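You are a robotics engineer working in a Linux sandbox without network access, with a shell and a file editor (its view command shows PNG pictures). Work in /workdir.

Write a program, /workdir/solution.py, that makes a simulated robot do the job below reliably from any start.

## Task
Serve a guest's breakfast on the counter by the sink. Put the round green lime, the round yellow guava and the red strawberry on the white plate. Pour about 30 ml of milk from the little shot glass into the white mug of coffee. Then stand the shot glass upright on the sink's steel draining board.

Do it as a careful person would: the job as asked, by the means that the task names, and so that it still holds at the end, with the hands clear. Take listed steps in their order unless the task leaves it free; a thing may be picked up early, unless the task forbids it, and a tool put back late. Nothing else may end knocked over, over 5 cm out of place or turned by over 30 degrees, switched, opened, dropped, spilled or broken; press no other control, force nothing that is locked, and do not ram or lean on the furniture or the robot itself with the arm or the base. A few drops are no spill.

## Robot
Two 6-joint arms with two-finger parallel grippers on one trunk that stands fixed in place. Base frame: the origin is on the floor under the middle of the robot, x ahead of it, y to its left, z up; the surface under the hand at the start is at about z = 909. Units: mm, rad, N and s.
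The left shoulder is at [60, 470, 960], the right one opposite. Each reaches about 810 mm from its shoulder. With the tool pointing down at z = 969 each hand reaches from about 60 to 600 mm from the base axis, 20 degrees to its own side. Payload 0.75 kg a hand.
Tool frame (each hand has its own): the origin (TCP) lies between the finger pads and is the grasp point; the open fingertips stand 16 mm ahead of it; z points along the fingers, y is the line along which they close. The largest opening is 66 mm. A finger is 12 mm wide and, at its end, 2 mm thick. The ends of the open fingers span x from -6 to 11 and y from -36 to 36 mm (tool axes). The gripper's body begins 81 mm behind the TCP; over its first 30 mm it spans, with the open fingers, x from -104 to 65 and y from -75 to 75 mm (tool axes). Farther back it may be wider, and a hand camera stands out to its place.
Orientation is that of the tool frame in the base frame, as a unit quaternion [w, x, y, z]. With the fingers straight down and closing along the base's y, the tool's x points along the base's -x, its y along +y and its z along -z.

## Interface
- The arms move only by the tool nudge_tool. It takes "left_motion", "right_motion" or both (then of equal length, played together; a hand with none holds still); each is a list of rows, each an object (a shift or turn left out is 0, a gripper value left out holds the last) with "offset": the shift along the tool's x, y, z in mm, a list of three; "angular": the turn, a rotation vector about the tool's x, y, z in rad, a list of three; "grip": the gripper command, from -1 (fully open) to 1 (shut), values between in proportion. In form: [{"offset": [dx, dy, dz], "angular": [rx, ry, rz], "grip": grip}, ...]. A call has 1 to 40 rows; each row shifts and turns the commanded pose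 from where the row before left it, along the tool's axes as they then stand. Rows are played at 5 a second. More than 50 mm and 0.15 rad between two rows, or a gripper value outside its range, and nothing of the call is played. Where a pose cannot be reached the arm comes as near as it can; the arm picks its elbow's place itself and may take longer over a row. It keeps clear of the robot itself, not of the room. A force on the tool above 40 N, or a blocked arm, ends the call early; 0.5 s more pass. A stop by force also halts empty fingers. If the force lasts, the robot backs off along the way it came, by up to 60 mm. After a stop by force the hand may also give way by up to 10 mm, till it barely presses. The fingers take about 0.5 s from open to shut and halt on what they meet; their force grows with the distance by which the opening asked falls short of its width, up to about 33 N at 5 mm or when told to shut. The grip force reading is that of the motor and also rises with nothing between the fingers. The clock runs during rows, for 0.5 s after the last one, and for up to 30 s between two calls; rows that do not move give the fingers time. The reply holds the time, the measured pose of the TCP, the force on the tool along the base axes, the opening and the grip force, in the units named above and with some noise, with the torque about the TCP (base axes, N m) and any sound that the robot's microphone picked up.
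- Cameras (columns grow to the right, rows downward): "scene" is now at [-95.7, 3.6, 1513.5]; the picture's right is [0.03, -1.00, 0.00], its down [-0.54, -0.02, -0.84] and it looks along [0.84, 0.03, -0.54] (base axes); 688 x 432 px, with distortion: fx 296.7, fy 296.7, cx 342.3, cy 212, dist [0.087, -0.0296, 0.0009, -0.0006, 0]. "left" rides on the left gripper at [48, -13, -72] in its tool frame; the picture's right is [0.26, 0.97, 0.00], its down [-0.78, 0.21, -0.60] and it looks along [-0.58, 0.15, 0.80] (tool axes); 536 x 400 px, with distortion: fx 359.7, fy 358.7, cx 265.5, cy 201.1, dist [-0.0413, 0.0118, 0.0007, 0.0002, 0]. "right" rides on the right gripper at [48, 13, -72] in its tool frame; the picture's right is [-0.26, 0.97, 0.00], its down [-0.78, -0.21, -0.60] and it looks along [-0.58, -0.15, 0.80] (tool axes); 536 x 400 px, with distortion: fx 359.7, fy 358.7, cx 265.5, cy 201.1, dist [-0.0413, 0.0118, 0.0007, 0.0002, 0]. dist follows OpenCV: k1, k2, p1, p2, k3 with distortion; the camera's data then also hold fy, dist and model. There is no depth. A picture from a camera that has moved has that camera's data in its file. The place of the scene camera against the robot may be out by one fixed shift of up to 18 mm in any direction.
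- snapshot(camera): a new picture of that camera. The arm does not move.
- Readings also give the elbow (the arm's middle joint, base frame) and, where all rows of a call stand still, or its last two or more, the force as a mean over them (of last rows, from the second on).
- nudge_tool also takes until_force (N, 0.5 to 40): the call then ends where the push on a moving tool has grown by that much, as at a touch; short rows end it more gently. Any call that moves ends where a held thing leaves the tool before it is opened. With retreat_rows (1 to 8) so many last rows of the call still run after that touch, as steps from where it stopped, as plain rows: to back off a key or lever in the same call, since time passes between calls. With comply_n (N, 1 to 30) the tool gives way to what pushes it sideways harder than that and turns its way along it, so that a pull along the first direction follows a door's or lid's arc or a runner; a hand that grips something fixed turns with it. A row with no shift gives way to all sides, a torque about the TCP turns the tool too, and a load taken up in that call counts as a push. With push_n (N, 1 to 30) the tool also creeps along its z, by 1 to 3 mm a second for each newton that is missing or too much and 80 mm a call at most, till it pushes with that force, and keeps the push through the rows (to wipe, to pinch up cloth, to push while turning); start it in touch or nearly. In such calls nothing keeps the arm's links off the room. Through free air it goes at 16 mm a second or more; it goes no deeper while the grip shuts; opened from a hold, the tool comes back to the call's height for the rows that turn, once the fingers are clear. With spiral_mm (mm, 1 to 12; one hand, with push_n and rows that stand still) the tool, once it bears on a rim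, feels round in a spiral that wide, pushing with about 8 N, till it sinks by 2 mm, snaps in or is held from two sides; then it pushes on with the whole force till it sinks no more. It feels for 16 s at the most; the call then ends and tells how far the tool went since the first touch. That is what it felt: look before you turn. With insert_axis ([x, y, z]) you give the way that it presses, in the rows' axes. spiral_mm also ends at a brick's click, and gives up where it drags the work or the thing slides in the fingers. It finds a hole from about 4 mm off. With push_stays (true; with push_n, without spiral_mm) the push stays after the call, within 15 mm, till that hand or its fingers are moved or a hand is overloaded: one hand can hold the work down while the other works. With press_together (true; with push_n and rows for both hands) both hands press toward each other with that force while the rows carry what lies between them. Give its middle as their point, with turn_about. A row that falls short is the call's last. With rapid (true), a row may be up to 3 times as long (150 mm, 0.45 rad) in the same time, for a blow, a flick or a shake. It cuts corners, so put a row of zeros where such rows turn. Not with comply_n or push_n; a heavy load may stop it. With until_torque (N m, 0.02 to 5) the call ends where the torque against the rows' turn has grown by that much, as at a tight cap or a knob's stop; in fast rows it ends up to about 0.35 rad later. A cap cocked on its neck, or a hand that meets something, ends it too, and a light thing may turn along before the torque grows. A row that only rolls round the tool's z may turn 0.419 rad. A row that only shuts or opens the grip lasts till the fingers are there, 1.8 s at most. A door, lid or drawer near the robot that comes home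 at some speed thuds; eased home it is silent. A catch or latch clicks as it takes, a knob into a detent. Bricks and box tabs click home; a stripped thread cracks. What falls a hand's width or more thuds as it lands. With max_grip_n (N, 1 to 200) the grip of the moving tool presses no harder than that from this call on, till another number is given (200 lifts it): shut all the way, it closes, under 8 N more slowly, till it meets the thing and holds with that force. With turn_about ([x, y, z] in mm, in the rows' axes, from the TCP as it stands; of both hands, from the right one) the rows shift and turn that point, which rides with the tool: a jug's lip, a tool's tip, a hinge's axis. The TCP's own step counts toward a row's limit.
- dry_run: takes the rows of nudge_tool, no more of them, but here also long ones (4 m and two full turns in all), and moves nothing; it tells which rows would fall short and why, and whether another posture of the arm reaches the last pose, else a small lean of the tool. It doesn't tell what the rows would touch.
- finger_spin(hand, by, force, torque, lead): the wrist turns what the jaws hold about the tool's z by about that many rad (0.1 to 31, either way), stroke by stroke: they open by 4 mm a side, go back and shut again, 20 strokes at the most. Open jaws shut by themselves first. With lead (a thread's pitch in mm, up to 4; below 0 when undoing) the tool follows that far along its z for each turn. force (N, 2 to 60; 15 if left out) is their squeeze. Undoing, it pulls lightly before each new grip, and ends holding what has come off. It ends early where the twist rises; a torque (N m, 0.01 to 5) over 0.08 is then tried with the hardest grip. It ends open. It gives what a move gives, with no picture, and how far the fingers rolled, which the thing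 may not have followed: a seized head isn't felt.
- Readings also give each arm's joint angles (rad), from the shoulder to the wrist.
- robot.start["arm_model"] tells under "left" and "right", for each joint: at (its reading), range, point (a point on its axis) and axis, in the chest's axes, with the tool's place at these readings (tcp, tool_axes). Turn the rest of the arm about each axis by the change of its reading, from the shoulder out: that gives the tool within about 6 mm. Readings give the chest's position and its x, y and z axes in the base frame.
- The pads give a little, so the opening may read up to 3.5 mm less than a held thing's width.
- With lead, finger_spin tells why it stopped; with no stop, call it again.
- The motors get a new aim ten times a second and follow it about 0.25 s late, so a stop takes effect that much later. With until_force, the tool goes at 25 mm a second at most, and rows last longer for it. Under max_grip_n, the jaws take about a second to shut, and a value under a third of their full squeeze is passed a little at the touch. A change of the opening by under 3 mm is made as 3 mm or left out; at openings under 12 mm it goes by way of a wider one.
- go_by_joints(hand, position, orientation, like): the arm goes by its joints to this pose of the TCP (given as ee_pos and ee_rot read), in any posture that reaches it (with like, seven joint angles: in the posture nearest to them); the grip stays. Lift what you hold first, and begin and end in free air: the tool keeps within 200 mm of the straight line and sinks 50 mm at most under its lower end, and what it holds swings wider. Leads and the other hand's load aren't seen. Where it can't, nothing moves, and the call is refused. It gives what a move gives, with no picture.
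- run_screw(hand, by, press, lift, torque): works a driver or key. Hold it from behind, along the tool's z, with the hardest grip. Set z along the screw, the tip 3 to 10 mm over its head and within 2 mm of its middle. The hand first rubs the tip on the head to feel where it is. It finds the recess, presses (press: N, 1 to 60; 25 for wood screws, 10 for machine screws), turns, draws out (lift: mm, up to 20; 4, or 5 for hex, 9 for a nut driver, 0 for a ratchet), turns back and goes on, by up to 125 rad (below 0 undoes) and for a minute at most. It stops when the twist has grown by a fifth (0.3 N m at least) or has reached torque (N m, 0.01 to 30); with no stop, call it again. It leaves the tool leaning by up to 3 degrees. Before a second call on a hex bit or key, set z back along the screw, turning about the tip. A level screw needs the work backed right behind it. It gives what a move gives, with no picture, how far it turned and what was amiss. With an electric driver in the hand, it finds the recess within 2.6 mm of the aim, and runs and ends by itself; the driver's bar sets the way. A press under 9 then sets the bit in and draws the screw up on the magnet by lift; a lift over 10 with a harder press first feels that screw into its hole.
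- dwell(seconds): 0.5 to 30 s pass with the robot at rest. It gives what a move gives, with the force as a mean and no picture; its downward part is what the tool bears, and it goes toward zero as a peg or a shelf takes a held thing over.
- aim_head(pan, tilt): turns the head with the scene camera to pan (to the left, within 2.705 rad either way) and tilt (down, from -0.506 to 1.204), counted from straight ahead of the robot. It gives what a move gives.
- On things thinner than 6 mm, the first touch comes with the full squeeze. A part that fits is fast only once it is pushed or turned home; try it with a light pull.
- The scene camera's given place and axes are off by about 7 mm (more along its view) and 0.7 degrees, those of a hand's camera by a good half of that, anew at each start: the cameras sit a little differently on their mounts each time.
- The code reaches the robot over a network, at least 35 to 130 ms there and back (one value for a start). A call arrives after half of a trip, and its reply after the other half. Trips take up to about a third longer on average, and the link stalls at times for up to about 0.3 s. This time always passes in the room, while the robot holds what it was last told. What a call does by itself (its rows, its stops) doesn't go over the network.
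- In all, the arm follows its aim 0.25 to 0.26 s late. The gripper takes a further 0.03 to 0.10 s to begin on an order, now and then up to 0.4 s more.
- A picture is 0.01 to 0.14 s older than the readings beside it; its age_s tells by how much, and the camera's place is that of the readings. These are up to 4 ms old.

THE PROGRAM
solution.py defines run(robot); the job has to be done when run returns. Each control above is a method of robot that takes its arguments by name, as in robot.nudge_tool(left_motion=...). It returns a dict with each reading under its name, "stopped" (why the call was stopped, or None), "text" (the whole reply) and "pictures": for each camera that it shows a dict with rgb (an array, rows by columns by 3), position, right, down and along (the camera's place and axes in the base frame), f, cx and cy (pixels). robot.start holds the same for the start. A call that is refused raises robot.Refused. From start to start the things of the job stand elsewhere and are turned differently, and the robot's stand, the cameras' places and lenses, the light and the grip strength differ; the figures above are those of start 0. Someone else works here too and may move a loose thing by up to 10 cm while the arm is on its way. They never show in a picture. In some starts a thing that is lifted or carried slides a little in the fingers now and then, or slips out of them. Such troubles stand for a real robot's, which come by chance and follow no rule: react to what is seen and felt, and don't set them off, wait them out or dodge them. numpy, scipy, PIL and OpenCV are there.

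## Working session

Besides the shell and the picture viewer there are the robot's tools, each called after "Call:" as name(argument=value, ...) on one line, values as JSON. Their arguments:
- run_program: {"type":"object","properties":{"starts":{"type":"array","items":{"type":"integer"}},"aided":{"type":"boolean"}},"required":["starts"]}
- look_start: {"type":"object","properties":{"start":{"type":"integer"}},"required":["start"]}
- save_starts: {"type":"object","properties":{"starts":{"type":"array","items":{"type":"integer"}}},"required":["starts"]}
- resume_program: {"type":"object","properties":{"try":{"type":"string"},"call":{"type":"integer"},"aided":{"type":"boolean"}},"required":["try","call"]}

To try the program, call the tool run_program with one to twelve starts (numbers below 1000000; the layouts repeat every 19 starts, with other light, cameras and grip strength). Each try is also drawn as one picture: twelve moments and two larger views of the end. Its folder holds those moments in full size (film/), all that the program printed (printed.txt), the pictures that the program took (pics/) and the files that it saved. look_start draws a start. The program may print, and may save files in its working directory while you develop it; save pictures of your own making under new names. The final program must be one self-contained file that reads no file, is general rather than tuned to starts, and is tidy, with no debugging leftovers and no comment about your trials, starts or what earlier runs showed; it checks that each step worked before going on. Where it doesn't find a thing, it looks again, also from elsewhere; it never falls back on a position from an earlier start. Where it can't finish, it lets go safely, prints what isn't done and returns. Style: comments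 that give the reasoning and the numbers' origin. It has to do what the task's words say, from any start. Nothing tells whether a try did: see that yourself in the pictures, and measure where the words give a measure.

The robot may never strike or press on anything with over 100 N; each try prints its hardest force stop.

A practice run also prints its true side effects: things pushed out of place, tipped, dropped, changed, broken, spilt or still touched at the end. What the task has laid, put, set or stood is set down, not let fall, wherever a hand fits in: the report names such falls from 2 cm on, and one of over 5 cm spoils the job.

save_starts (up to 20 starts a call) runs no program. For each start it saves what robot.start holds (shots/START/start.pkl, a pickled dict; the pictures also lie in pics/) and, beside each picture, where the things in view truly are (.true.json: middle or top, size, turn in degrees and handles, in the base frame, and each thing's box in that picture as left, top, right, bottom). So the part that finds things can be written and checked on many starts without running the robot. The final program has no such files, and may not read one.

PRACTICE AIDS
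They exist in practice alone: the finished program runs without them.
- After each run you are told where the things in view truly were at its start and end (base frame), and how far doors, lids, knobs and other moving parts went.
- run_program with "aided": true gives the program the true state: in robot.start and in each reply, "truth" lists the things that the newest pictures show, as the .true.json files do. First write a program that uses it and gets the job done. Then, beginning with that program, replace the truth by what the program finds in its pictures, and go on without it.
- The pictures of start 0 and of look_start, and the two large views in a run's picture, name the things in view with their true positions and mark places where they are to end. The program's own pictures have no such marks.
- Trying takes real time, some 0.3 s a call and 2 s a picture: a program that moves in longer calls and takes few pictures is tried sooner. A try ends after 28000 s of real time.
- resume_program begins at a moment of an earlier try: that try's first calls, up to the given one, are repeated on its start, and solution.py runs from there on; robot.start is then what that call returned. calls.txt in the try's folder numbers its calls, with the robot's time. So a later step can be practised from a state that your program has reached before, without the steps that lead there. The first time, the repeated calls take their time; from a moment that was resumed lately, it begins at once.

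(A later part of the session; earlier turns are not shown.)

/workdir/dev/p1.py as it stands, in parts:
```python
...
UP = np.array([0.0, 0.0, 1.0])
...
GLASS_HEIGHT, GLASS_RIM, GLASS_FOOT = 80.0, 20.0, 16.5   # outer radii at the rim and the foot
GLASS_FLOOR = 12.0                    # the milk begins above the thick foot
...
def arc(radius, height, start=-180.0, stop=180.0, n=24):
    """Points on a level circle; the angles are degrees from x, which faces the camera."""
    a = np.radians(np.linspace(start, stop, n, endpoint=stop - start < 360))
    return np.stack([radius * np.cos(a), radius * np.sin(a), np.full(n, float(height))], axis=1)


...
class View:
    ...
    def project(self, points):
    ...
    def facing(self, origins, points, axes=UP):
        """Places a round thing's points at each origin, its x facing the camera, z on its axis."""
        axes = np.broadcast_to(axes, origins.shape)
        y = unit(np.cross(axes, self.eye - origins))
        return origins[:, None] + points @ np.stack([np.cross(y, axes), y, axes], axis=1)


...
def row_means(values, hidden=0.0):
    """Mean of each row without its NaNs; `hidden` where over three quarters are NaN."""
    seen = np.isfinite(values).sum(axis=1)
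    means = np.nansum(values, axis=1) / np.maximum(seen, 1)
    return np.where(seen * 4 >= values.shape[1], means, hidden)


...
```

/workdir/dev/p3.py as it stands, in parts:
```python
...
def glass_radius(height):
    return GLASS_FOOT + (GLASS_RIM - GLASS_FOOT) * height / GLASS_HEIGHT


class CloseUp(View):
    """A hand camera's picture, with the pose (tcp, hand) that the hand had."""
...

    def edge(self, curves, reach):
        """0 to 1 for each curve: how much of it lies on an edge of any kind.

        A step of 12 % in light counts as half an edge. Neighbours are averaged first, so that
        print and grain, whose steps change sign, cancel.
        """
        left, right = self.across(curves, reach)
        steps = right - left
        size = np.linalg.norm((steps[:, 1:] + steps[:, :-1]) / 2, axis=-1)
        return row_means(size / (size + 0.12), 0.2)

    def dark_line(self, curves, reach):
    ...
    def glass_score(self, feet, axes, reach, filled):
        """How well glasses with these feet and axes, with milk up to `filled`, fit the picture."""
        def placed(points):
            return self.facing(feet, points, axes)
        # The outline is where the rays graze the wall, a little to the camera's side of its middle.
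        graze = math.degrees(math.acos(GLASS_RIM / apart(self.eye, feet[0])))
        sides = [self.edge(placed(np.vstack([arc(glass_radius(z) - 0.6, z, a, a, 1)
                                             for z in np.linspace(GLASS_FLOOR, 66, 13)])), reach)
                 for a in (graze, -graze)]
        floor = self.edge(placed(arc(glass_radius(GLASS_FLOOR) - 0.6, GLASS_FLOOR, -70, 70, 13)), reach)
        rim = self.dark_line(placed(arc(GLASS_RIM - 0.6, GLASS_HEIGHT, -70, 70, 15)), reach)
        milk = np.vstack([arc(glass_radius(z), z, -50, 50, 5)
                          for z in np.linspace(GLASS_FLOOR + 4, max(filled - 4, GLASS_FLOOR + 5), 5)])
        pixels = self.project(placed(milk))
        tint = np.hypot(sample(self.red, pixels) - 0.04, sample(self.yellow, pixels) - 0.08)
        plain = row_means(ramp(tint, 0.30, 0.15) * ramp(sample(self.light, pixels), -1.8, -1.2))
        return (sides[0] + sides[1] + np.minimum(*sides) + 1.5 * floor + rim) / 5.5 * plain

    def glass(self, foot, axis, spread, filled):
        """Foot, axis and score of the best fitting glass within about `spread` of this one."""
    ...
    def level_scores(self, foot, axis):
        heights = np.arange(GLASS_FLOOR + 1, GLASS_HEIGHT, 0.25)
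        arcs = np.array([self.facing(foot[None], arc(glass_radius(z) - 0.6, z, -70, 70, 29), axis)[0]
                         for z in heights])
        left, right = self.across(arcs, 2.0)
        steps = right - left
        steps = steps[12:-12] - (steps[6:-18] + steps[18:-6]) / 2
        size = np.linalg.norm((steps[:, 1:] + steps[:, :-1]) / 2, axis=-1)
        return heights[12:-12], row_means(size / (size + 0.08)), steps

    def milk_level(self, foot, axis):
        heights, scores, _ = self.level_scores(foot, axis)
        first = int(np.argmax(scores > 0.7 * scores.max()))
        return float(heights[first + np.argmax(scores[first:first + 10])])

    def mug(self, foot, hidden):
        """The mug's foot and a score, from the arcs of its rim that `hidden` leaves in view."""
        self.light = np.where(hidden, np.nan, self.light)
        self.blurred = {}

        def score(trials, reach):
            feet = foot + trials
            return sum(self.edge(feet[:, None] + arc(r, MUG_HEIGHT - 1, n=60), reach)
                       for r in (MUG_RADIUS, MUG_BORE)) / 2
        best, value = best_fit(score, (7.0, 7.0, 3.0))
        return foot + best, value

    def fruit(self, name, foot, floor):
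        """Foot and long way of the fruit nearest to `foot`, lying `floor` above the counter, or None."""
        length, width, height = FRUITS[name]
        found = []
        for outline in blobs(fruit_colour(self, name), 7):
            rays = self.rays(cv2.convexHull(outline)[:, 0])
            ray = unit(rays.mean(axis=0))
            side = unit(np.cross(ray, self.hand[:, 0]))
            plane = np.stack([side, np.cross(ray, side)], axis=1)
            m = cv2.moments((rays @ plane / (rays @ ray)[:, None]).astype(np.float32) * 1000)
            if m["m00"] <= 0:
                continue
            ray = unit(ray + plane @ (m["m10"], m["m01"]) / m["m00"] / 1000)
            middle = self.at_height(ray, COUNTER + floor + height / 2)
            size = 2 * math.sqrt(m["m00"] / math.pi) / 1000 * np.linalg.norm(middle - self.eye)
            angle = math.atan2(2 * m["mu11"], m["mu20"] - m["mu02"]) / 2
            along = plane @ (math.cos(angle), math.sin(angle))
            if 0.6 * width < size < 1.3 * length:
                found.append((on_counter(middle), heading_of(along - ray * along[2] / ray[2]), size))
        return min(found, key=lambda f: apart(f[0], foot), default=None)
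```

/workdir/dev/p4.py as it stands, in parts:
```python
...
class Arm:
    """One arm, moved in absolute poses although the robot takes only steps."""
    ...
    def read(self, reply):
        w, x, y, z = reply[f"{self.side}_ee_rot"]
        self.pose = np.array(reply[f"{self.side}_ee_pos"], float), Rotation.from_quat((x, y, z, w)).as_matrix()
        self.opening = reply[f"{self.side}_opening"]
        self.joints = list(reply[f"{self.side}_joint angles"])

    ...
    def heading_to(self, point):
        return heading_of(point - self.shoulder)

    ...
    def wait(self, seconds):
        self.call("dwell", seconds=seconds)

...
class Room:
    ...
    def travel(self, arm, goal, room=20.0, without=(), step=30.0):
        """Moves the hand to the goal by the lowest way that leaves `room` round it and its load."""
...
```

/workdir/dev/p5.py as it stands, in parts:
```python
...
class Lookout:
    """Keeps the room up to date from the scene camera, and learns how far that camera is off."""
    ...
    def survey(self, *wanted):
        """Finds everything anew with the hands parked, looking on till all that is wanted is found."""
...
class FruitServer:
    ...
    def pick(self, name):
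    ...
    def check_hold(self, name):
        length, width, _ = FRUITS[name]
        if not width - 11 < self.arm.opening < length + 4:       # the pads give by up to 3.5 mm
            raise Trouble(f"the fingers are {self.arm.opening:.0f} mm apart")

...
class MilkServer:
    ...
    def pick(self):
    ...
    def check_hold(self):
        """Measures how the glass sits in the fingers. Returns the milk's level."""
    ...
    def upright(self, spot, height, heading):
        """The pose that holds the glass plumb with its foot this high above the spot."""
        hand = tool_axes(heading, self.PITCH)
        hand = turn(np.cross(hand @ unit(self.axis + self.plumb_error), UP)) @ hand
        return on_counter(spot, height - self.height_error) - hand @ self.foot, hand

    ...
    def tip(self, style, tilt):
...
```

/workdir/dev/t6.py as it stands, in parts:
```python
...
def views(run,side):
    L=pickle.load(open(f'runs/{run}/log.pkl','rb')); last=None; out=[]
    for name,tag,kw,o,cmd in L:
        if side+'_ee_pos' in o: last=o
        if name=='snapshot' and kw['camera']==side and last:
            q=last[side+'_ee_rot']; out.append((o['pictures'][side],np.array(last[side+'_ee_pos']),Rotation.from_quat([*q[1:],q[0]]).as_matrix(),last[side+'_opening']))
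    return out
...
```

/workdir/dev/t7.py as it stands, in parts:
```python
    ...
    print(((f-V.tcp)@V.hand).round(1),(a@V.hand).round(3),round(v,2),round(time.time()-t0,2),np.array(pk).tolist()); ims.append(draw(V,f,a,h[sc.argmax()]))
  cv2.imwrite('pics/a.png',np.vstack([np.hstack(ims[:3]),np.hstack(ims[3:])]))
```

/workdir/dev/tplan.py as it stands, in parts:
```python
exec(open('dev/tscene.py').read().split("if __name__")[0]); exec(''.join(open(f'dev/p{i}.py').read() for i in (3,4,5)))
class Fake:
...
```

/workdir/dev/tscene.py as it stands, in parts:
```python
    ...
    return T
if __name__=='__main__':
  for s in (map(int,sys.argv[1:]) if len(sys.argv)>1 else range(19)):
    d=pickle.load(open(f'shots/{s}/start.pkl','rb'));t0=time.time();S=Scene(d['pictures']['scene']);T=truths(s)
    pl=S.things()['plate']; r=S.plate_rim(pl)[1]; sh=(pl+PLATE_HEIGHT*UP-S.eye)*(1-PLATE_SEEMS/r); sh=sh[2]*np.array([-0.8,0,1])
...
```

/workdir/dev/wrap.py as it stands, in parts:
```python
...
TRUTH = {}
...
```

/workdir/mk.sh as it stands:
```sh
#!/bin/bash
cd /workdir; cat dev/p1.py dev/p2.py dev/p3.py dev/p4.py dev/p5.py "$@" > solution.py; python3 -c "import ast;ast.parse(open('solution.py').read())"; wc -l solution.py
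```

```bash
cd /workdir; cat runs/006_start1/notes.txt; cat runs/006_start1/printed.txt; du -sh runs/006_start1; df -h /workdir | tail -1
```

```text
  5 survey mug [14.0, 9.0] plate [13.0, 10.0] glass [9.0, 8.0] board [10.0, 9.0] lime [14.0, 7.0] guava [15.0, 8.0] straw [16.0, 8.0]
  7 see lime err [6.0, -4.1] way 87.5 size 41.3
  9 see lime err [3.5, -3.0] way -100.7 size 40.6
 14 see lime err [2.0, -1.3] way -147.1 size 41.5
 15 grip right (0.0, 6) 38.0 tcp [311.9, -291.3, 947.3] off [0.9, 0.8, 0.8] cam [-6.5, -3.3, 2.4] 0.61
 19 scene plate [2.5, 2.5]
 22 grip right (49.8,) 49.6 tcp [338.7, -113.3, 953.6] off [0.2, -0.4, -3.2] cam [-6.5, -3.3, 2.4] 0.61
 24 grip right (66.0,) 65.5 tcp [339.0, -112.3, 1006.6] off [0.5, 0.6, -5.2] cam [-6.5, -3.3, 2.4] 0.61
 27 survey mug [1.0, 1.0] plate [1.0, 2.0] glass [-5.0, -0.0] board [-2.0, 0.0] lime [2.0, -1.0] guava [2.0, -0.0] straw [4.0, -1.0]
 29 see guava err [1.0, -5.0] way -179.9 size 46.6
 31 see guava err [0.1, -2.5] way -177.5 size 46.5
 33 see guava err [-0.9, -0.5] way 177.6 size 47.3
 34 grip right (0.0, 6) 40.9 tcp [397.5, -365.2, 944.9] off [-0.6, -0.8, -4.1] cam [-5.4, -2.6, 1.9] 0.65
 38 scene plate [-0.5, 2.5]
 41 grip right (53.2,) 52.9 tcp [371.9, -164.2, 952.0] off [-0.3, -0.1, -2.4] cam [-5.4, -2.6, 1.9] 0.65
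 43 grip right (66.0,) 65.9 tcp [371.4, -164.8, 1003.1] off [-0.8, -0.7, -6.3] cam [-5.4, -2.6, 1.9] 0.65
 46 survey mug [-0.0, 1.0] plate [-1.0, 1.0] glass [-5.0, -0.0] board [-3.0, 1.0] lime [1.0, -3.0] guava [-4.0, 1.0] straw [3.0, -1.0]
 48 see strawberry err [0.2, -6.8] way 56.6 size 32.9
 50 see strawberry err [-0.8, -3.2] way -169.1 size 30.8
 52 see strawberry err [-0.5, -1.6] way -162.6 size 32.3
 53 grip right (0.0, 4) 28.3 tcp [291.7, -518.0, 940.5] off [-0.6, 0.0, -3.5] cam [-5.4, -2.6, 1.9] 0.65
 57 scene plate [-1.9, 5.5]
 60 grip right (39.3,) 39.3 tcp [308.9, -166.6, 950.8] off [-1.9, 1.2, 0.6] cam [-5.4, -2.6, 1.9] 0.65
 62 grip right (66.0,) 65.9 tcp [287.3, -183.6, 994.9] off [-2.4, -0.9, -3.9] cam [-5.4, -2.6, 1.9] 0.65
 65 survey mug [-1.0, 1.0] plate [-2.0, 1.0] glass [-6.0, -1.0] board [-6.0, 1.0] lime [-1.0, -3.0] guava [-3.0, 1.0] straw [-1.0, -2.0]
 67 survey mug [-3.0, 1.0] plate [-2.0, 1.0] glass [-6.0, -0.0] board [-5.0, 0.0] lime [-1.0, -3.0] guava [-3.0, 1.0] straw [-1.0, -2.0]
 69 glass err [1.0, 2.8] 7.2 tool [-18.4, 5.0, 119.8] axis [-1.7, 2.3] fit 0.69
 71 glass err [4.1, 0.5] 4.8 tool [3.8, -0.2, 70.7] axis [-3.1, 5.2] fit 0.70
 74 glass err [1.9, 0.2] 3.4 tool [34.1, -1.5, 25.2] axis [-2.5, 4.2] fit 0.69
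 78 glass err [2.2, 0.1] 3.6 tool [29.2, 0.0, 28.0] axis [-2.7, 4.1] fit 0.70
 78 level 70.0 ml 48.5
 79 grip left (0.0, 20) 32.3 tcp [409.2, 146.7, 967.4] off [-1.0, 0.9, -0.7] cam [0.0, -0.3, -1.3] 0.69
 80 glass err [3.2, 0.5] 3.4 tool [28.8, -1.0, 27.8] axis [-1.2, 4.2] fit 0.67
 80 level 69.8 ml 48.2
 85 scene mug [-1.4, 0.7]
 86 glass err [-1.0, -0.3] 2.9 tool [30.9, -1.3, 26.2] axis [0.3, 3.0] fit 0.72
 86 level 16.2 ml 3.1
 90 tip -55.0 1 5.0 tilt 63.9 mug err [-1.2, 0.4]
 91 glass err [-0.8, 0.3] 2.7 tool [31.8, -1.3, 25.5] axis [0.9, 2.1] fit 0.72
 91 level 16.2 ml 3.1
 93 glass err [2.9, 1.9] 4.5 tool [29.1, -0.2, 26.7] axis [-4.9, 5.0] fit 0.69
 93 level 51.2 ml 31.1
 99 grip left (39.5,) 39.7 tcp [407.7, 285.8, 964.0] off [-0.8, 1.5, -3.9] cam [0.0, -0.3, -1.3] 0.69
100 grip left (66.0,) 65.5 tcp [407.9, 286.1, 963.6] off [-0.6, 1.8, -4.3] cam [0.0, -0.3, -1.3] 0.69
102 glass err [-0.7, 3.8] 7.2 tool [-8.2, 1.8, 93.5] axis [-3.9, 5.1] fit 0.70
105 survey mug [-0.0, 1.0] plate [-0.0, 1.0] glass [137.0, -88.0] board [-3.0, -1.0] lime [1.0, -4.0] guava [-2.0, 1.0] straw [-0.0, -2.0]
42M	runs/006_start1
/dev/vda        252G  1.6G   80G   2% /
```

View /workdir/runs/006_start1/film.png

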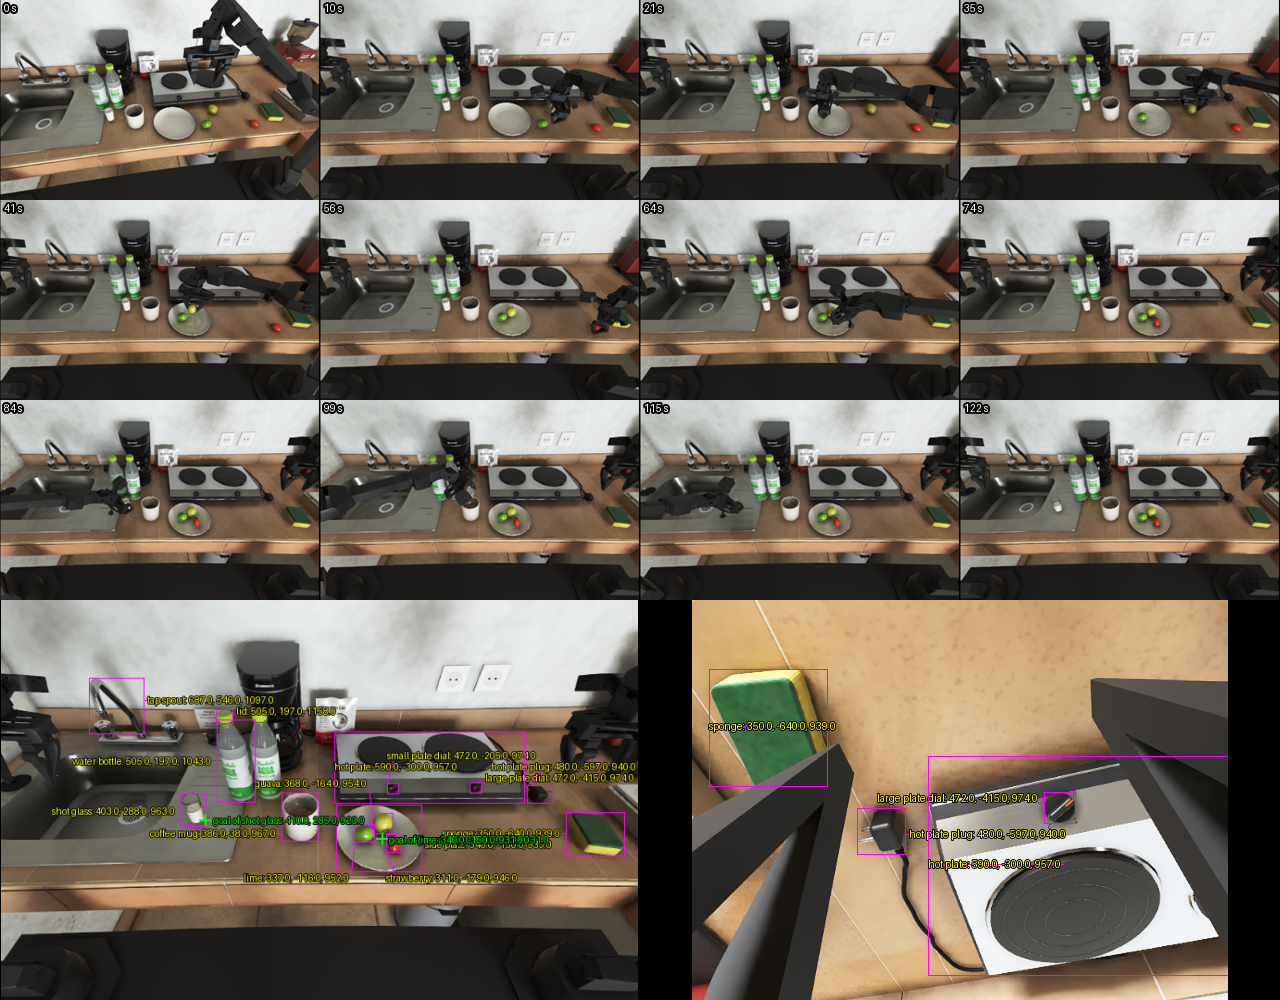

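```bash
cd /workdir; cat > dev/rv.py <<'E'
"""helpers to revisit logged runs"""
import sys
_argv=sys.argv; exec(open('dev/tscene.py').read().split("if __name__")[0]); exec(''.join(open(f'dev/p{i}.py').read() for i in (3,4,5)))
import pickle
def load(run):
    d=sorted(glob.glob(f'runs/{int(run):03d}_*'))[0]; return pickle.load(open(d+'/log.pkl','rb'))
def closeup(L,i):
    e=L[i]; side=e['kw']['camera']; a=L[min(i+1,len(L)-1)]['arms'][side]
    return CloseUp(e['out']['pictures'][side],*e['arms'][side]['pose'],a['shift'])
def bgr(V,k=1): return cv2.resize(V.rgb.astype(np.uint8)[...,::-1],None,fx=k,fy=k,interpolation=cv2.INTER_CUBIC)
def dots(im,V,pts,k=1,col=(0,0,255),r=1):
    for u in V.project(pts): cv2.circle(im,tuple(((u+.5)*k-.5).round().astype(int)),r,col,-1)
def sheet(ims,cols,out='pics/a.png'):
    h=max(i.shape[0] for i in ims); w=max(i.shape[1] for i in ims)
    ims=[cv2.copyMakeBorder(i,0,h-i.shape[0],0,w-i.shape[1],0) for i in ims]; ims+=[ims[0]*0]*(-len(ims)%cols)
    cv2.imwrite(out,np.vstack([np.hstack(ims[i:i+cols]) for i in range(0,len(ims),cols)]))
def label(im,t):
    im=np.ascontiguousarray(im); cv2.putText(im,t,(3,14),0,0.5,(0,0,0),3); cv2.putText(im,t,(3,14),0,0.5,(0,255,255),1); return im
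E
cat > dev/vlevel.py <<'E'
exec(open('dev/rv.py').read())
ims=[]
for run in sys.argv[1:]:
    L,F=load(run)
    for f in F:
        if f['kind']!='milk_level': continue
        V=closeup(L,f['call']); foot,axis=f['args'][:2]; k=1.3; im=bgr(V,k)
        h,sc,_=V.level_scores(foot,axis); lev=V.milk_level(foot,axis)
        for z in (GLASS_FLOOR,GLASS_HEIGHT,lev): dots(im,V,V.facing(foot[None],arc(glass_radius(z)-0.6,z,-80,80,7),axis)[0],k)
        P=V.project(np.array([V.facing(foot[None],arc(glass_radius(z)-0.6,z,0,0,1),axis)[0,0] for z in h]))*k
        cv2.polylines(im,[np.c_[int(140*k)+80*sc,P[:,1]].astype(np.int32)],False,(255,255,0),1)
        ims.append(label(im[::-1,::-1][:,int(150*k):int(400*k)],f"{run}/{f['call']} {lev:.1f}"))
sheet(ims,6)
E
python3 dev/vlevel.py 6
```

```text
(no output)
```

View /workdir/pics/a.png

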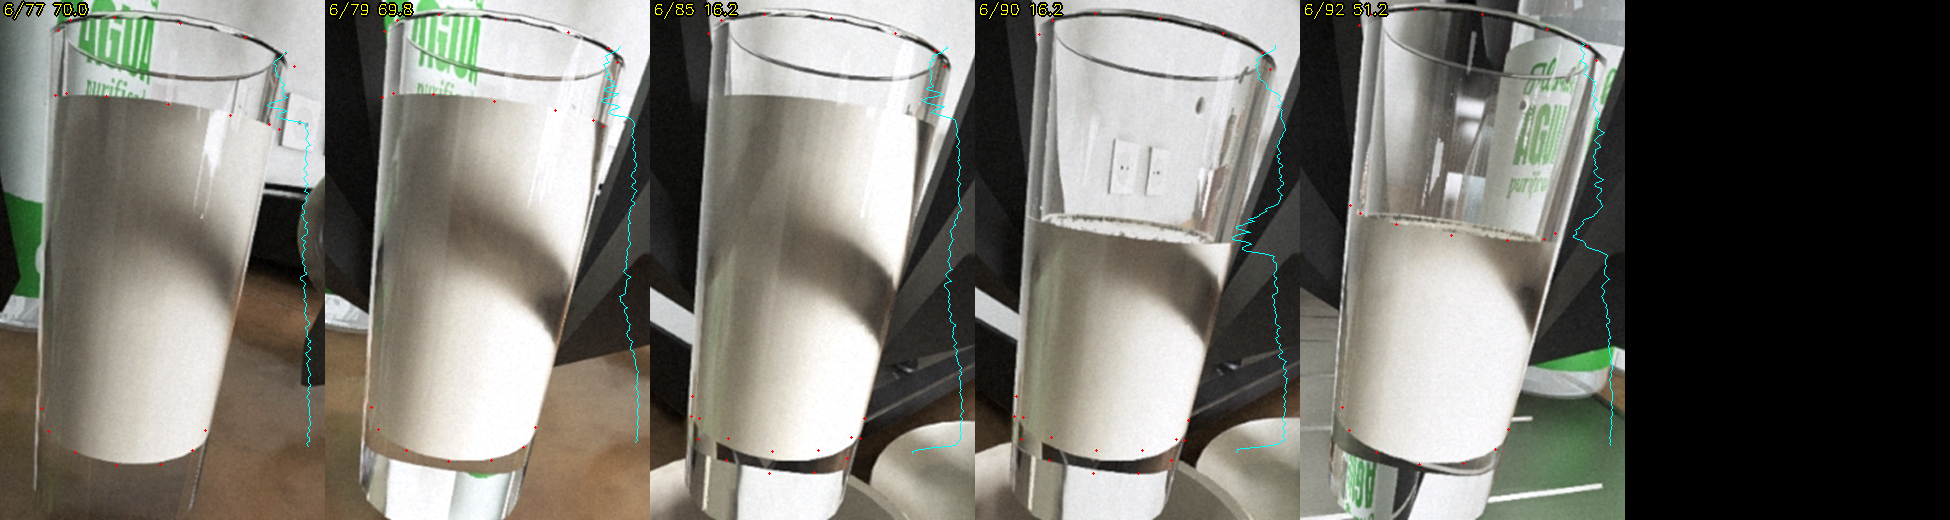

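```bash
cd /workdir; python3 - <<'E'
s=open('dev/p3.py').read()
s=s.replace('''    def edge(self, curves, reach):
        """0 to 1 for each curve: how much of it lies on an edge of any kind.
''','''    def edge(self, curves, reach, brighter=0):
        """0 to 1 for each curve: how much of it lies on an edge; with `brighter`, only on one where
        its right (1) or its left (-1) is the brighter side.
''')
s=s.replace('''        steps = right - left
        size = np.linalg.norm((steps[:, 1:] + steps[:, :-1]) / 2, axis=-1)
        return row_means(size / (size + 0.12), 0.2)''','''        steps = right - left
        steps = (steps[:, 1:] + steps[:, :-1]) / 2
        size = np.linalg.norm(steps, axis=-1) * (brighter * steps[..., 0] >= 0)
        return row_means(size / (size + 0.12), 0.2)''')
s=s.replace("GLASS_FLOOR, -70, 70, 13)), reach)","GLASS_FLOOR, -70, 70, 13)), reach, -1)")
a=s.index('    def mug(self, foot'); b=s.index('    def fruit(self')
s=s[:a]+s[b:]
s=s.replace("heights = np.arange(GLASS_FLOOR + 1,","heights = np.arange(GLASS_FLOOR + 2,")
open('dev/p3.py','w').write(s)
E
cat > dev/vglass.py <<'E'
exec(open('dev/rv.py').read())
ims=[]
for run in sys.argv[1:]:
    L,F=load(run)
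    for f in F:
        if f['kind']!='glass': continue
        V=closeup(L,f['call']); k=1; im=bgr(V,k); foot,axis,fit=V.glass(*f['args']); T=L[f['call']]['truth']
        h,sc,_=V.level_scores(foot,axis); lev=V.milk_level(foot,axis)
        for z in (GLASS_FLOOR,GLASS_HEIGHT,lev): dots(im,V,V.facing(foot[None],arc(glass_radius(z)-0.6,z,-80,80,7),axis)[0],k)
        print(run,f['call'],'err',(foot+40*axis-T['glass']).round(1) if 'glass' in T else '','tool',((foot-V.tcp)@V.hand).round(1),(axis@V.hand).round(2),'fit %.2f'%fit,'lev',lev,'%.2f'%sc.max())
        ims.append(label(im[::-1,::-1][:,int(150*k):int(400*k)],f"{run}/{f['call']} {lev:.1f} {fit:.2f}"))
sheet(ims,8)
E
python3 dev/vglass.py 6
cat > dev/x_cal.py <<'E'

def _run(robot):
    room = Room()
    left, right = Arm(robot, "left"), Arm(robot, "right")
    lookout = Lookout(robot, room, (left, right))
    milk = MilkServer(left, room, lookout)
    lookout.survey("mug", "glass", "board")
    key = tuple(int(v) for v in TRUTH['glass'][:2])
    tilts = {(320, 84): [88, 88], (285, 178): [60], (389, 77): [72]}.get(key, [78])
    milk.pick()
    real = room.at["mug"]; spot = room.at["board"] + (-70, 10, 0)
    room.travel(left, milk.upright(spot, 100, left.heading_to(spot)), step=15.0)
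    room.at["mug"] = spot - 30 * UP
    style = (left.heading_to(spot), -1, math.radians(5))
    milk.check_hold()
    for t in tilts:
        milk.tip(style, math.radians(t)); milk.check_hold()
    left.wait(3.0); milk.check_hold()
E
./mk.sh dev/wrap.py dev/x_cal.py
```

```text
6 68 err [1.1 2.7 7.1] tool [-18.3   5.  119.8] [-0.67  0.   -0.74] fit 0.69 lev 69.25 0.63
6 70 err [4.7 0.  4.3] tool [ 6.2 -1.3 69.1] [-0.7   0.06 -0.72] fit 0.70 lev 69.25 0.73
6 73 err [1.9 0.1 3.2] tool [34.3 -1.5 25. ] [-0.65  0.02 -0.76] fit 0.69 lev 70.0 0.66
6 77 err [2.2 0.1 3.5] tool [29.3  0.  28. ] [-0.65  0.02 -0.76] fit 0.70 lev 70.0 0.66
6 79 err [2.6 0.4 3.4] tool [28.2  0.3 28.2] [-0.64 -0.   -0.77] fit 0.67 lev 70.25 0.52
6 85 err [ 0.2 -1.5  3.6] tool [28.2 -1.3 27.7] [-0.65  0.05 -0.76] fit 0.69 lev 70.0 0.59
6 90 err [ 0.7 -0.8  3.4] tool [28.5 -2.6 27.4] [-0.66  0.08 -0.75] fit 0.71 lev 50.5 0.76
6 92 err [3.  1.9 4.3] tool [29.  -0.1 26.7] [-0.65  0.03 -0.76] fit 0.69 lev 51.0 0.58
6 101 err [-1.2  4.   7.2] tool [-8.2  2.3 93.2] [-0.61  0.02 -0.79] fit 0.71 lev 50.25 0.62
1329 solution.py
```

Call:
run_program(starts=[2,3,4,9], aided=true)

```text
start 2: the program ran to its end; ended at 51 s after 29 calls; force stops 0; side effects: spilled 39 ml or g; shot is still touched; something was spilt; picture: runs/007_start2/film.png
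truly, at the start (base frame, mm): strawberry middle [358.0, -430.0, 937.0], turned 17.0 degrees; side plate top [390.0, -150.0, 931.0], turned -90.0 degrees; guava middle [452.0, -381.0, 946.0], turned 106.0 degrees; lime middle [336.0, -358.0, 944.0], turned -40.0 degrees; shot glass middle [320.0, 84.0, 963.0], turned 0.0 degrees; coffee mug middle [443.0, 50.0, 967.0], turned 104.0 degrees; draining board top [460.0, 285.0, 923.0], turned -90.0 degrees; side plate middle [390.0, -150.0, 935.0], turned -90.0 degrees; small plate dial middle [522.0, -205.0, 974.0], turned to 0.0 degrees (shut 0.0, open 240.0); lid middle [555.0, 197.0, 1158.0], turned -115.0 degrees; water bottle middle [555.0, 197.0, 1043.0], turned -115.0 degrees; large plate dial middle [522.0, -415.0, 974.0], turned to 0.0 degrees (shut 0.0, open 240.0); lid middle [562.0, 122.0, 1158.0], turned -85.0 degrees; tap spout middle [737.0, 546.0, 1097.0], turned to 0.0 degrees (shut -60.0, open 45.0)
truly, at the end (base frame, mm): strawberry middle [358.0, -430.0, 937.0], turned 17.0 degrees; side plate top [390.0, -150.0, 931.0], turned -90.0 degrees; guava middle [452.0, -381.0, 946.0], turned 106.0 degrees; lime middle [336.0, -358.0, 944.0], turned -40.0 degrees; shot glass middle [385.0, 287.0, 1067.0], turned 26.0 degrees; coffee mug middle [443.0, 50.0, 967.0], turned 104.0 degrees; draining board top [460.0, 285.0, 923.0], turned -90.0 degrees; water bottle middle [555.0, 197.0, 1043.0], turned -115.0 degrees; lid middle [555.0, 197.0, 1158.0], turned -115.0 degrees; water bottle middle [562.0, 122.0, 1043.0], turned -85.0 degrees; lid middle [562.0, 122.0, 1158.0], turned -85.0 degrees; large plate dial middle [522.0, -415.0, 974.0], turned to 0.0 degrees (shut 0.0, open 240.0); sponge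 middle [400.0, -640.0, 939.0]; hot plate plug middle [530.0, -597.0, 940.0], turned 104.0 degrees; coffee jug middle [707.0, 98.0, 1013.0], turned -128.0 degrees; small plate dial middle [522.0, -205.0, 974.0], turned to 0.0 degrees (shut 0.0, open 240.0)
truly, parts that move: small plate dial turns from 0 (shut) to 240 (open) degrees: 0 at the start, 0 to 0 on the way, 0 at the end; large plate dial turns from 0 (shut) to 240 (open) degrees: 0 at the start, 0 to 0 on the way, 0 at the end; tap spout turns from -60 (shut) to 45 (open) degrees: 0 at the start, 0 to 0 on the way, 0 at the end

start 3: the program ran to its end; ended at 36 s after 27 calls; force stops 0; side effects: spilled 17 ml or g; shot is still touched; something was spilt; picture: runs/007_start3/film.png
truly, at the start (base frame, mm): strawberry middle [386.0, -267.0, 937.0], turned 33.0 degrees; side plate top [323.0, -124.0, 931.0], turned 177.0 degrees; guava middle [387.0, -401.0, 946.0], turned 71.0 degrees; lime middle [268.0, -285.0, 944.0], turned -88.0 degrees; shot glass middle [285.0, 178.0, 963.0], turned -169.0 degrees; coffee mug middle [410.0, 101.0, 967.0], turned 104.0 degrees; draining board top [410.0, 335.0, 923.0], turned -90.0 degrees; side plate middle [323.0, -124.0, 935.0], turned 177.0 degrees; lid middle [505.0, 247.0, 1158.0], turned -115.0 degrees; small plate dial middle [472.0, -155.0, 974.0], turned to 0.0 degrees (shut 0.0, open 240.0); water bottle middle [505.0, 247.0, 1043.0], turned -115.0 degrees; large plate dial middle [472.0, -365.0, 974.0], turned to 0.0 degrees (shut 0.0, open 240.0); lid middle [512.0, 172.0, 1158.0], turned -85.0 degrees; water bottle middle [512.0, 172.0, 1043.0], turned -85.0 degrees; hot plate middle [590.0, -250.0, 957.0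], turned -90.0 degrees; tap spout middle [687.0, 596.0, 1097.0], turned to 0.0 degrees (shut -60.0, open 45.0)
truly, at the end (base frame, mm): strawberry middle [386.0, -267.0, 937.0], turned 33.0 degrees; side plate top [323.0, -124.0, 931.0], turned 177.0 degrees; guava middle [387.0, -401.0, 946.0], turned 71.0 degrees; lime middle [268.0, -285.0, 944.0], turned -88.0 degrees; shot glass middle [337.0, 342.0, 1075.0], turned -143.0 degrees; coffee mug middle [410.0, 101.0, 967.0], turned 104.0 degrees; draining board top [410.0, 335.0, 923.0], turned -90.0 degrees; water bottle middle [505.0, 247.0, 1043.0], turned -115.0 degrees; lid middle [505.0, 247.0, 1158.0], turned -115.0 degrees; water bottle middle [512.0, 172.0, 1043.0], turned -85.0 degrees; lid middle [512.0, 172.0, 1158.0], turned -85.0 degrees; sponge middle [350.0, -590.0, 939.0]; large plate dial middle [472.0, -365.0, 974.0], turned to 0.0 degrees (shut 0.0, open 240.0); hot plate plug middle [480.0, -547.0, 940.0], turned 104.0 degrees; coffee jug middle [657.0, 148.0, 1013.0], turned -128.0 degrees; small plate dial middle [472.0, -155.0, 974.0], turned to 0.0 degrees (shut 0.0, open 240.0)
truly, parts that move: small plate dial turns from 0 (shut) to 240 (open) degrees: 0 at the start, 0 to 0 on the way, 0 at the end; large plate dial turns from 0 (shut) to 240 (open) degrees: 0 at the start, 0 to 0 on the way, 0 at the end; tap spout turns from -60 (shut) to 45 (open) degrees: 0 at the start, 0 to 0 on the way, 0 at the end

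start 4: the program ran to its end; ended at 41 s after 32 calls; force stops 0; side effects: spilled 25 ml or g; shot is still touched; something was spilt; picture: runs/007_start4/film.png
truly, at the start (base frame, mm): strawberry middle [362.0, -557.0, 937.0], turned -91.0 degrees; side plate top [440.0, -200.0, 931.0], turned -90.0 degrees; guava middle [451.0, -359.0, 946.0], turned 97.0 degrees; lime middle [375.0, -372.0, 944.0], turned 173.0 degrees; shot glass middle [389.0, 77.0, 963.0], turned -12.0 degrees; coffee mug middle [432.0, -26.0, 967.0], turned -81.0 degrees; draining board top [510.0, 235.0, 923.0], turned -90.0 degrees; side plate middle [440.0, -200.0, 935.0], turned -90.0 degrees; small plate dial middle [572.0, -255.0, 974.0], turned to 0.0 degrees (shut 0.0, open 240.0); lid middle [605.0, 147.0, 1158.0], turned -115.0 degrees
truly, at the end (base frame, mm): strawberry middle [362.0, -557.0, 937.0], turned -91.0 degrees; side plate top [440.0, -200.0, 931.0], turned -90.0 degrees; guava middle [451.0, -359.0, 946.0], turned 97.0 degrees; lime middle [375.0, -372.0, 944.0], turned 173.0 degrees; shot glass middle [429.0, 238.0, 1071.0], turned 3.0 degrees; coffee mug middle [432.0, -26.0, 967.0], turned -81.0 degrees; draining board top [510.0, 235.0, 923.0], turned -90.0 degrees; water bottle middle [605.0, 147.0, 1043.0], turned -115.0 degrees; lid middle [605.0, 147.0, 1158.0], turned -115.0 degrees; water bottle middle [612.0, 72.0, 1043.0], turned -85.0 degrees; lid middle [612.0, 72.0, 1158.0], turned -85.0 degrees; large plate dial middle [572.0, -465.0, 974.0], turned to 0.0 degrees (shut 0.0, open 240.0); sponge middle [450.0, -690.0, 939.0]; side plate middle [440.0, -200.0, 935.0], turned -90.0 degrees; coffee jug middle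 [757.0, 49.0, 1013.0], turned -128.0 degrees; small plate dial middle [572.0, -255.0, 974.0], turned to 0.0 degrees (shut 0.0, open 240.0)
truly, parts that move: small plate dial turns from 0 (shut) to 240 (open) degrees: 0 at the start, 0 to 0 on the way, 0 at the end; large plate dial turns from 0 (shut) to 240 (open) degrees: 0 at the start, 0 to 0 on the way, 0 at the end

start 9: the program ran to its end; ended at 39 s after 29 calls; force stops 0; side effects: spilled 33 ml or g; shot is still touched; something was spilt; picture: runs/007_start9/film.png
truly, at the start (base frame, mm): strawberry middle [328.0, -436.0, 937.0], turned 108.0 degrees; side plate top [377.0, -115.0, 931.0], turned -2.0 degrees; guava middle [444.0, -419.0, 946.0], turned -168.0 degrees; lime middle [398.0, -267.0, 944.0], turned 162.0 degrees; shot glass middle [388.0, 159.0, 963.0], turned -122.0 degrees; coffee mug middle [457.0, 50.0, 967.0], turned 0.0 degrees; draining board top [460.0, 285.0, 923.0], turned -90.0 degrees; side plate middle [377.0, -115.0, 935.0], turned -2.0 degrees; small plate dial middle [522.0, -205.0, 974.0], turned to 0.0 degrees (shut 0.0, open 240.0); lid middle [555.0, 197.0, 1158.0], turned -115.0 degrees; water bottle middle [555.0, 197.0, 1043.0], turned -115.0 degrees; large plate dial middle [522.0, -415.0, 974.0], turned to 0.0 degrees (shut 0.0, open 240.0); lid middle [562.0, 122.0, 1158.0], turned -85.0 degrees; tap spout middle [737.0, 546.0, 1097.0], turned to 0.0 degrees (shut -60.0, open 45.0)
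truly, at the end (base frame, mm): strawberry middle [328.0, -436.0, 937.0], turned 108.0 degrees; side plate top [377.0, -115.0, 931.0], turned -2.0 degrees; guava middle [444.0, -419.0, 946.0], turned -168.0 degrees; lime middle [398.0, -267.0, 944.0], turned 162.0 degrees; shot glass middle [397.0, 301.0, 1071.0], turned -104.0 degrees; coffee mug middle [457.0, 50.0, 967.0], turned 0.0 degrees; draining board top [460.0, 285.0, 923.0], turned -90.0 degrees; water bottle middle [555.0, 197.0, 1043.0], turned -115.0 degrees; lid middle [555.0, 197.0, 1158.0], turned -115.0 degrees; water bottle middle [562.0, 122.0, 1043.0], turned -85.0 degrees; lid middle [562.0, 122.0, 1158.0], turned -85.0 degrees; large plate dial middle [522.0, -415.0, 974.0], turned to 0.0 degrees (shut 0.0, open 240.0); sponge middle [400.0, -640.0, 939.0]; hot plate plug middle [530.0, -597.0, 940.0], turned 104.0 degrees; coffee jug middle [707.0, 98.0, 1013.0], turned -128.0 degrees; small plate dial middle [522.0, -205.0, 974.0], turned to 0.0 degrees (shut 0.0, open 240.0)
truly, parts that move: small plate dial turns from 0 (shut) to 240 (open) degrees: 0 at the start, 0 to 0 on the way, 0 at the end; large plate dial turns from 0 (shut) to 240 (open) degrees: 0 at the start, 0 to 0 on the way, 0 at the end; tap spout turns from -60 (shut) to 45 (open) degrees: 0 at the start, 0 to 0 on the way, 0 at the end
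```

```bash
cd /workdir; for s in 2 3 4 9; do echo == $s; grep -v survey runs/007_start$s/notes.txt | cut -c1-140; done; sed -i "s|d=sorted(glob.glob(f'runs/{int(run):03d}_\*'))\[0\]|r,_,s=str(run).partition('.'); d=sorted(glob.glob(f'runs/{int(r):03d}_start{s or chr(42)}'))[0]|" dev/rv.py; python3 dev/vlevel.py 7.2 7.3 7.4 7.9
```

```text
== 2
  7 glass err [-1.7, -15.3] -3.2 tool [-19.8, -3.0, 135.9] axis [-4.2, -2.1] fit 0.60
  9 glass err [-4.5, -10.5] -0.3 tool [14.5, -1.3, 66.3] axis [-3.9, -2.7] fit 0.64
 12 glass err [-4.8, -9.0] -0.5 tool [33.5, 0.9, 29.4] axis [-5.6, -1.7] fit 0.64
 12 level 69.8 ml 48.2
 13 grip left (0.0, 20) 32.1 tcp [320.1, 71.8, 968.6] off [0.7, -1.8, 0.5] cam [-3.4, -1.0, -0.1] 0.62
 14 glass err [-5.1, -8.3] -0.5 tool [35.2, 2.0, 28.6] axis [-3.5, 0.3] fit 0.67
 14 level 70.2 ml 48.7
 17 glass err [-4.0, -3.0] 5.8 tool [34.8, 0.9, 22.0] axis [-2.4, -1.2] fit 0.66
 17 level 65.5 ml 44.2
 21 tip -29.9 -1 5.0 tilt 88.0 mug err [-63.6, 252.1]
 22 glass err [-3.9, -3.6] 6.1 tool [34.0, 0.1, 23.3] axis [-3.8, -0.6] fit 0.62
 22 level 74.2 ml 52.6
 26 tip -29.9 -1 5.0 tilt 88.0 mug err [-63.6, 252.1]
 27 glass err [-3.3, -3.9] 6.0 tool [34.3, 0.1, 23.0] axis [-2.4, -1.8] fit 0.62
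 27 level 74.8 ml 53.1
 29 glass err [-2.9, -2.7] 6.1 tool [34.7, 0.5, 22.2] axis [-1.9, -2.1] fit 0.64
 29 level 74.2 ml 52.6
== 3
  7 glass err [-4.3, 5.0] -1.6 tool [-6.9, -25.8, 118.6] axis [-2.1, -1.5] fit 0.60
  9 glass err [-2.3, 1.2] 2.1 tool [6.5, -0.5, 73.0] axis [-4.2, -1.5] fit 0.62
 12 glass err [2.1, -3.5] -1.6 tool [31.7, -0.6, 35.2] axis [-3.5, -2.5] fit 0.67
 15 glass err [1.9, -3.0] -1.7 tool [35.5, 0.4, 30.4] axis [-3.2, -2.3] fit 0.66
 15 level 69.8 ml 48.2
 16 grip left (0.0, 20) 32.2 tcp [292.4, 173.1, 969.1] off [1.4, -1.6, 1.0] cam [-1.9, 0.7, -3.7] 0.72
 17 glass err [1.8, -2.4] -1.9 tool [37.2, 1.7, 29.2] axis [-2.0, -1.0] fit 0.67
 17 level 70.2 ml 48.7
 20 glass err [3.2, 0.5] -2.5 tool [37.4, 1.8, 29.1] axis [-2.3, -1.7] fit 0.61
 20 level 71.0 ml 49.4
 24 tip -24.1 -1 5.0 tilt 60.0 mug err [-73.2, 261.5]
 25 glass err [3.3, -0.1] -2.3 tool [37.8, 1.6, 29.3] axis [-0.4, -2.4] fit 0.63
 25 level 48.8 ml 29.0
 27 glass err [4.1, 0.1] -2.3 tool [37.8, 1.9, 28.9] axis [-0.2, -2.3] fit 0.63
 27 level 48.8 ml 29.0
== 4
  7 glass err [-10.2, -14.0] 9.6 tool [-13.1, -21.2, 110.0] axis [-3.7, -0.3] fit 0.51
  9 glass err [-9.3, -16.0] 8.8 tool [1.9, -1.2, 66.4] axis [-5.7, 1.0] fit 0.58
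 14 glass err [-8.3, -15.0] 6.0 tool [30.8, 3.1, 24.0] axis [-4.0, -1.8] fit 0.59
 20 glass err [-8.1, -13.9] 6.4 tool [27.4, -1.2, 27.6] axis [-3.9, 2.2] fit 0.57
 20 level 69.5 ml 48.0
 21 grip left (0.0, 20) 32.5 tcp [383.7, 61.1, 969.6] off [-1.1, -0.6, 1.5] cam [-0.2, -0.4, -4.2] 0.73
 22 glass err [-8.6, -14.4] 6.7 tool [28.0, 1.4, 27.0] axis [-4.1, 1.7] fit 0.61
 22 level 69.8 ml 48.2
 25 glass err [-4.0, -7.2] 7.8 tool [27.9, 2.1, 24.9] axis [-5.9, 1.0] fit 0.69
 25 level 69.0 ml 47.5
 29 tip -33.0 -1 5.0 tilt 72.0 mug err [0.4, 237.7]
 30 glass err [-3.7, -5.8] 7.9 tool [27.8, 1.4, 24.8] axis [-2.9, 0.4] fit 0.65
 30 level 37.5 ml 19.5
 32 glass err [-2.8, -6.2] 7.4 tool [27.7, 1.6, 24.9] axis [-3.3, 0.4] fit 0.65
 32 level 38.0 ml 19.9
== 9
  7 glass err [-2.9, 2.6] 5.6 tool [-5.5, -11.0, 105.2] axis [-0.7, 0.6] fit 0.69
  9 glass err [-2.2, 2.2] 5.1 tool [5.2, 0.6, 68.7] axis [-2.5, 1.5] fit 0.66
 13 glass err [2.2, -2.6] 1.0 tool [30.2, -0.8, 32.4] axis [-1.4, 0.1] fit 0.68
 17 glass err [2.1, -2.4] 1.2 tool [32.6, 0.0, 28.1] axis [-1.5, 0.1] fit 0.67
 17 level 69.8 ml 48.2
 18 grip left (0.0, 20) 31.7 tcp [393.1, 153.5, 967.4] off [0.3, -1.4, -0.7] cam [3.7, -3.3, -8.0] 0.66
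 19 glass err [3.0, -2.0] 1.5 tool [32.8, 1.5, 27.9] axis [-0.9, 0.1] fit 0.66
 19 level 69.5 ml 48.0
 22 glass err [-1.1, -0.8] 3.9 tool [33.7, 0.3, 23.5] axis [-1.1, -0.0] fit 0.70
 22 level 67.8 ml 46.3
 26 tip -26.9 -1 5.0 tilt 78.0 mug err [-41.7, 249.7]
 27 glass err [0.1, -1.1] 2.1 tool [30.9, 0.8, 28.4] axis [-5.2, 0.9] fit 0.65
 27 level 26.8 ml 10.9
 29 glass err [0.7, -1.2] 1.7 tool [30.8, 0.8, 28.2] axis [-5.5, 0.9] fit 0.66
 29 level 27.0 ml 11.1
```

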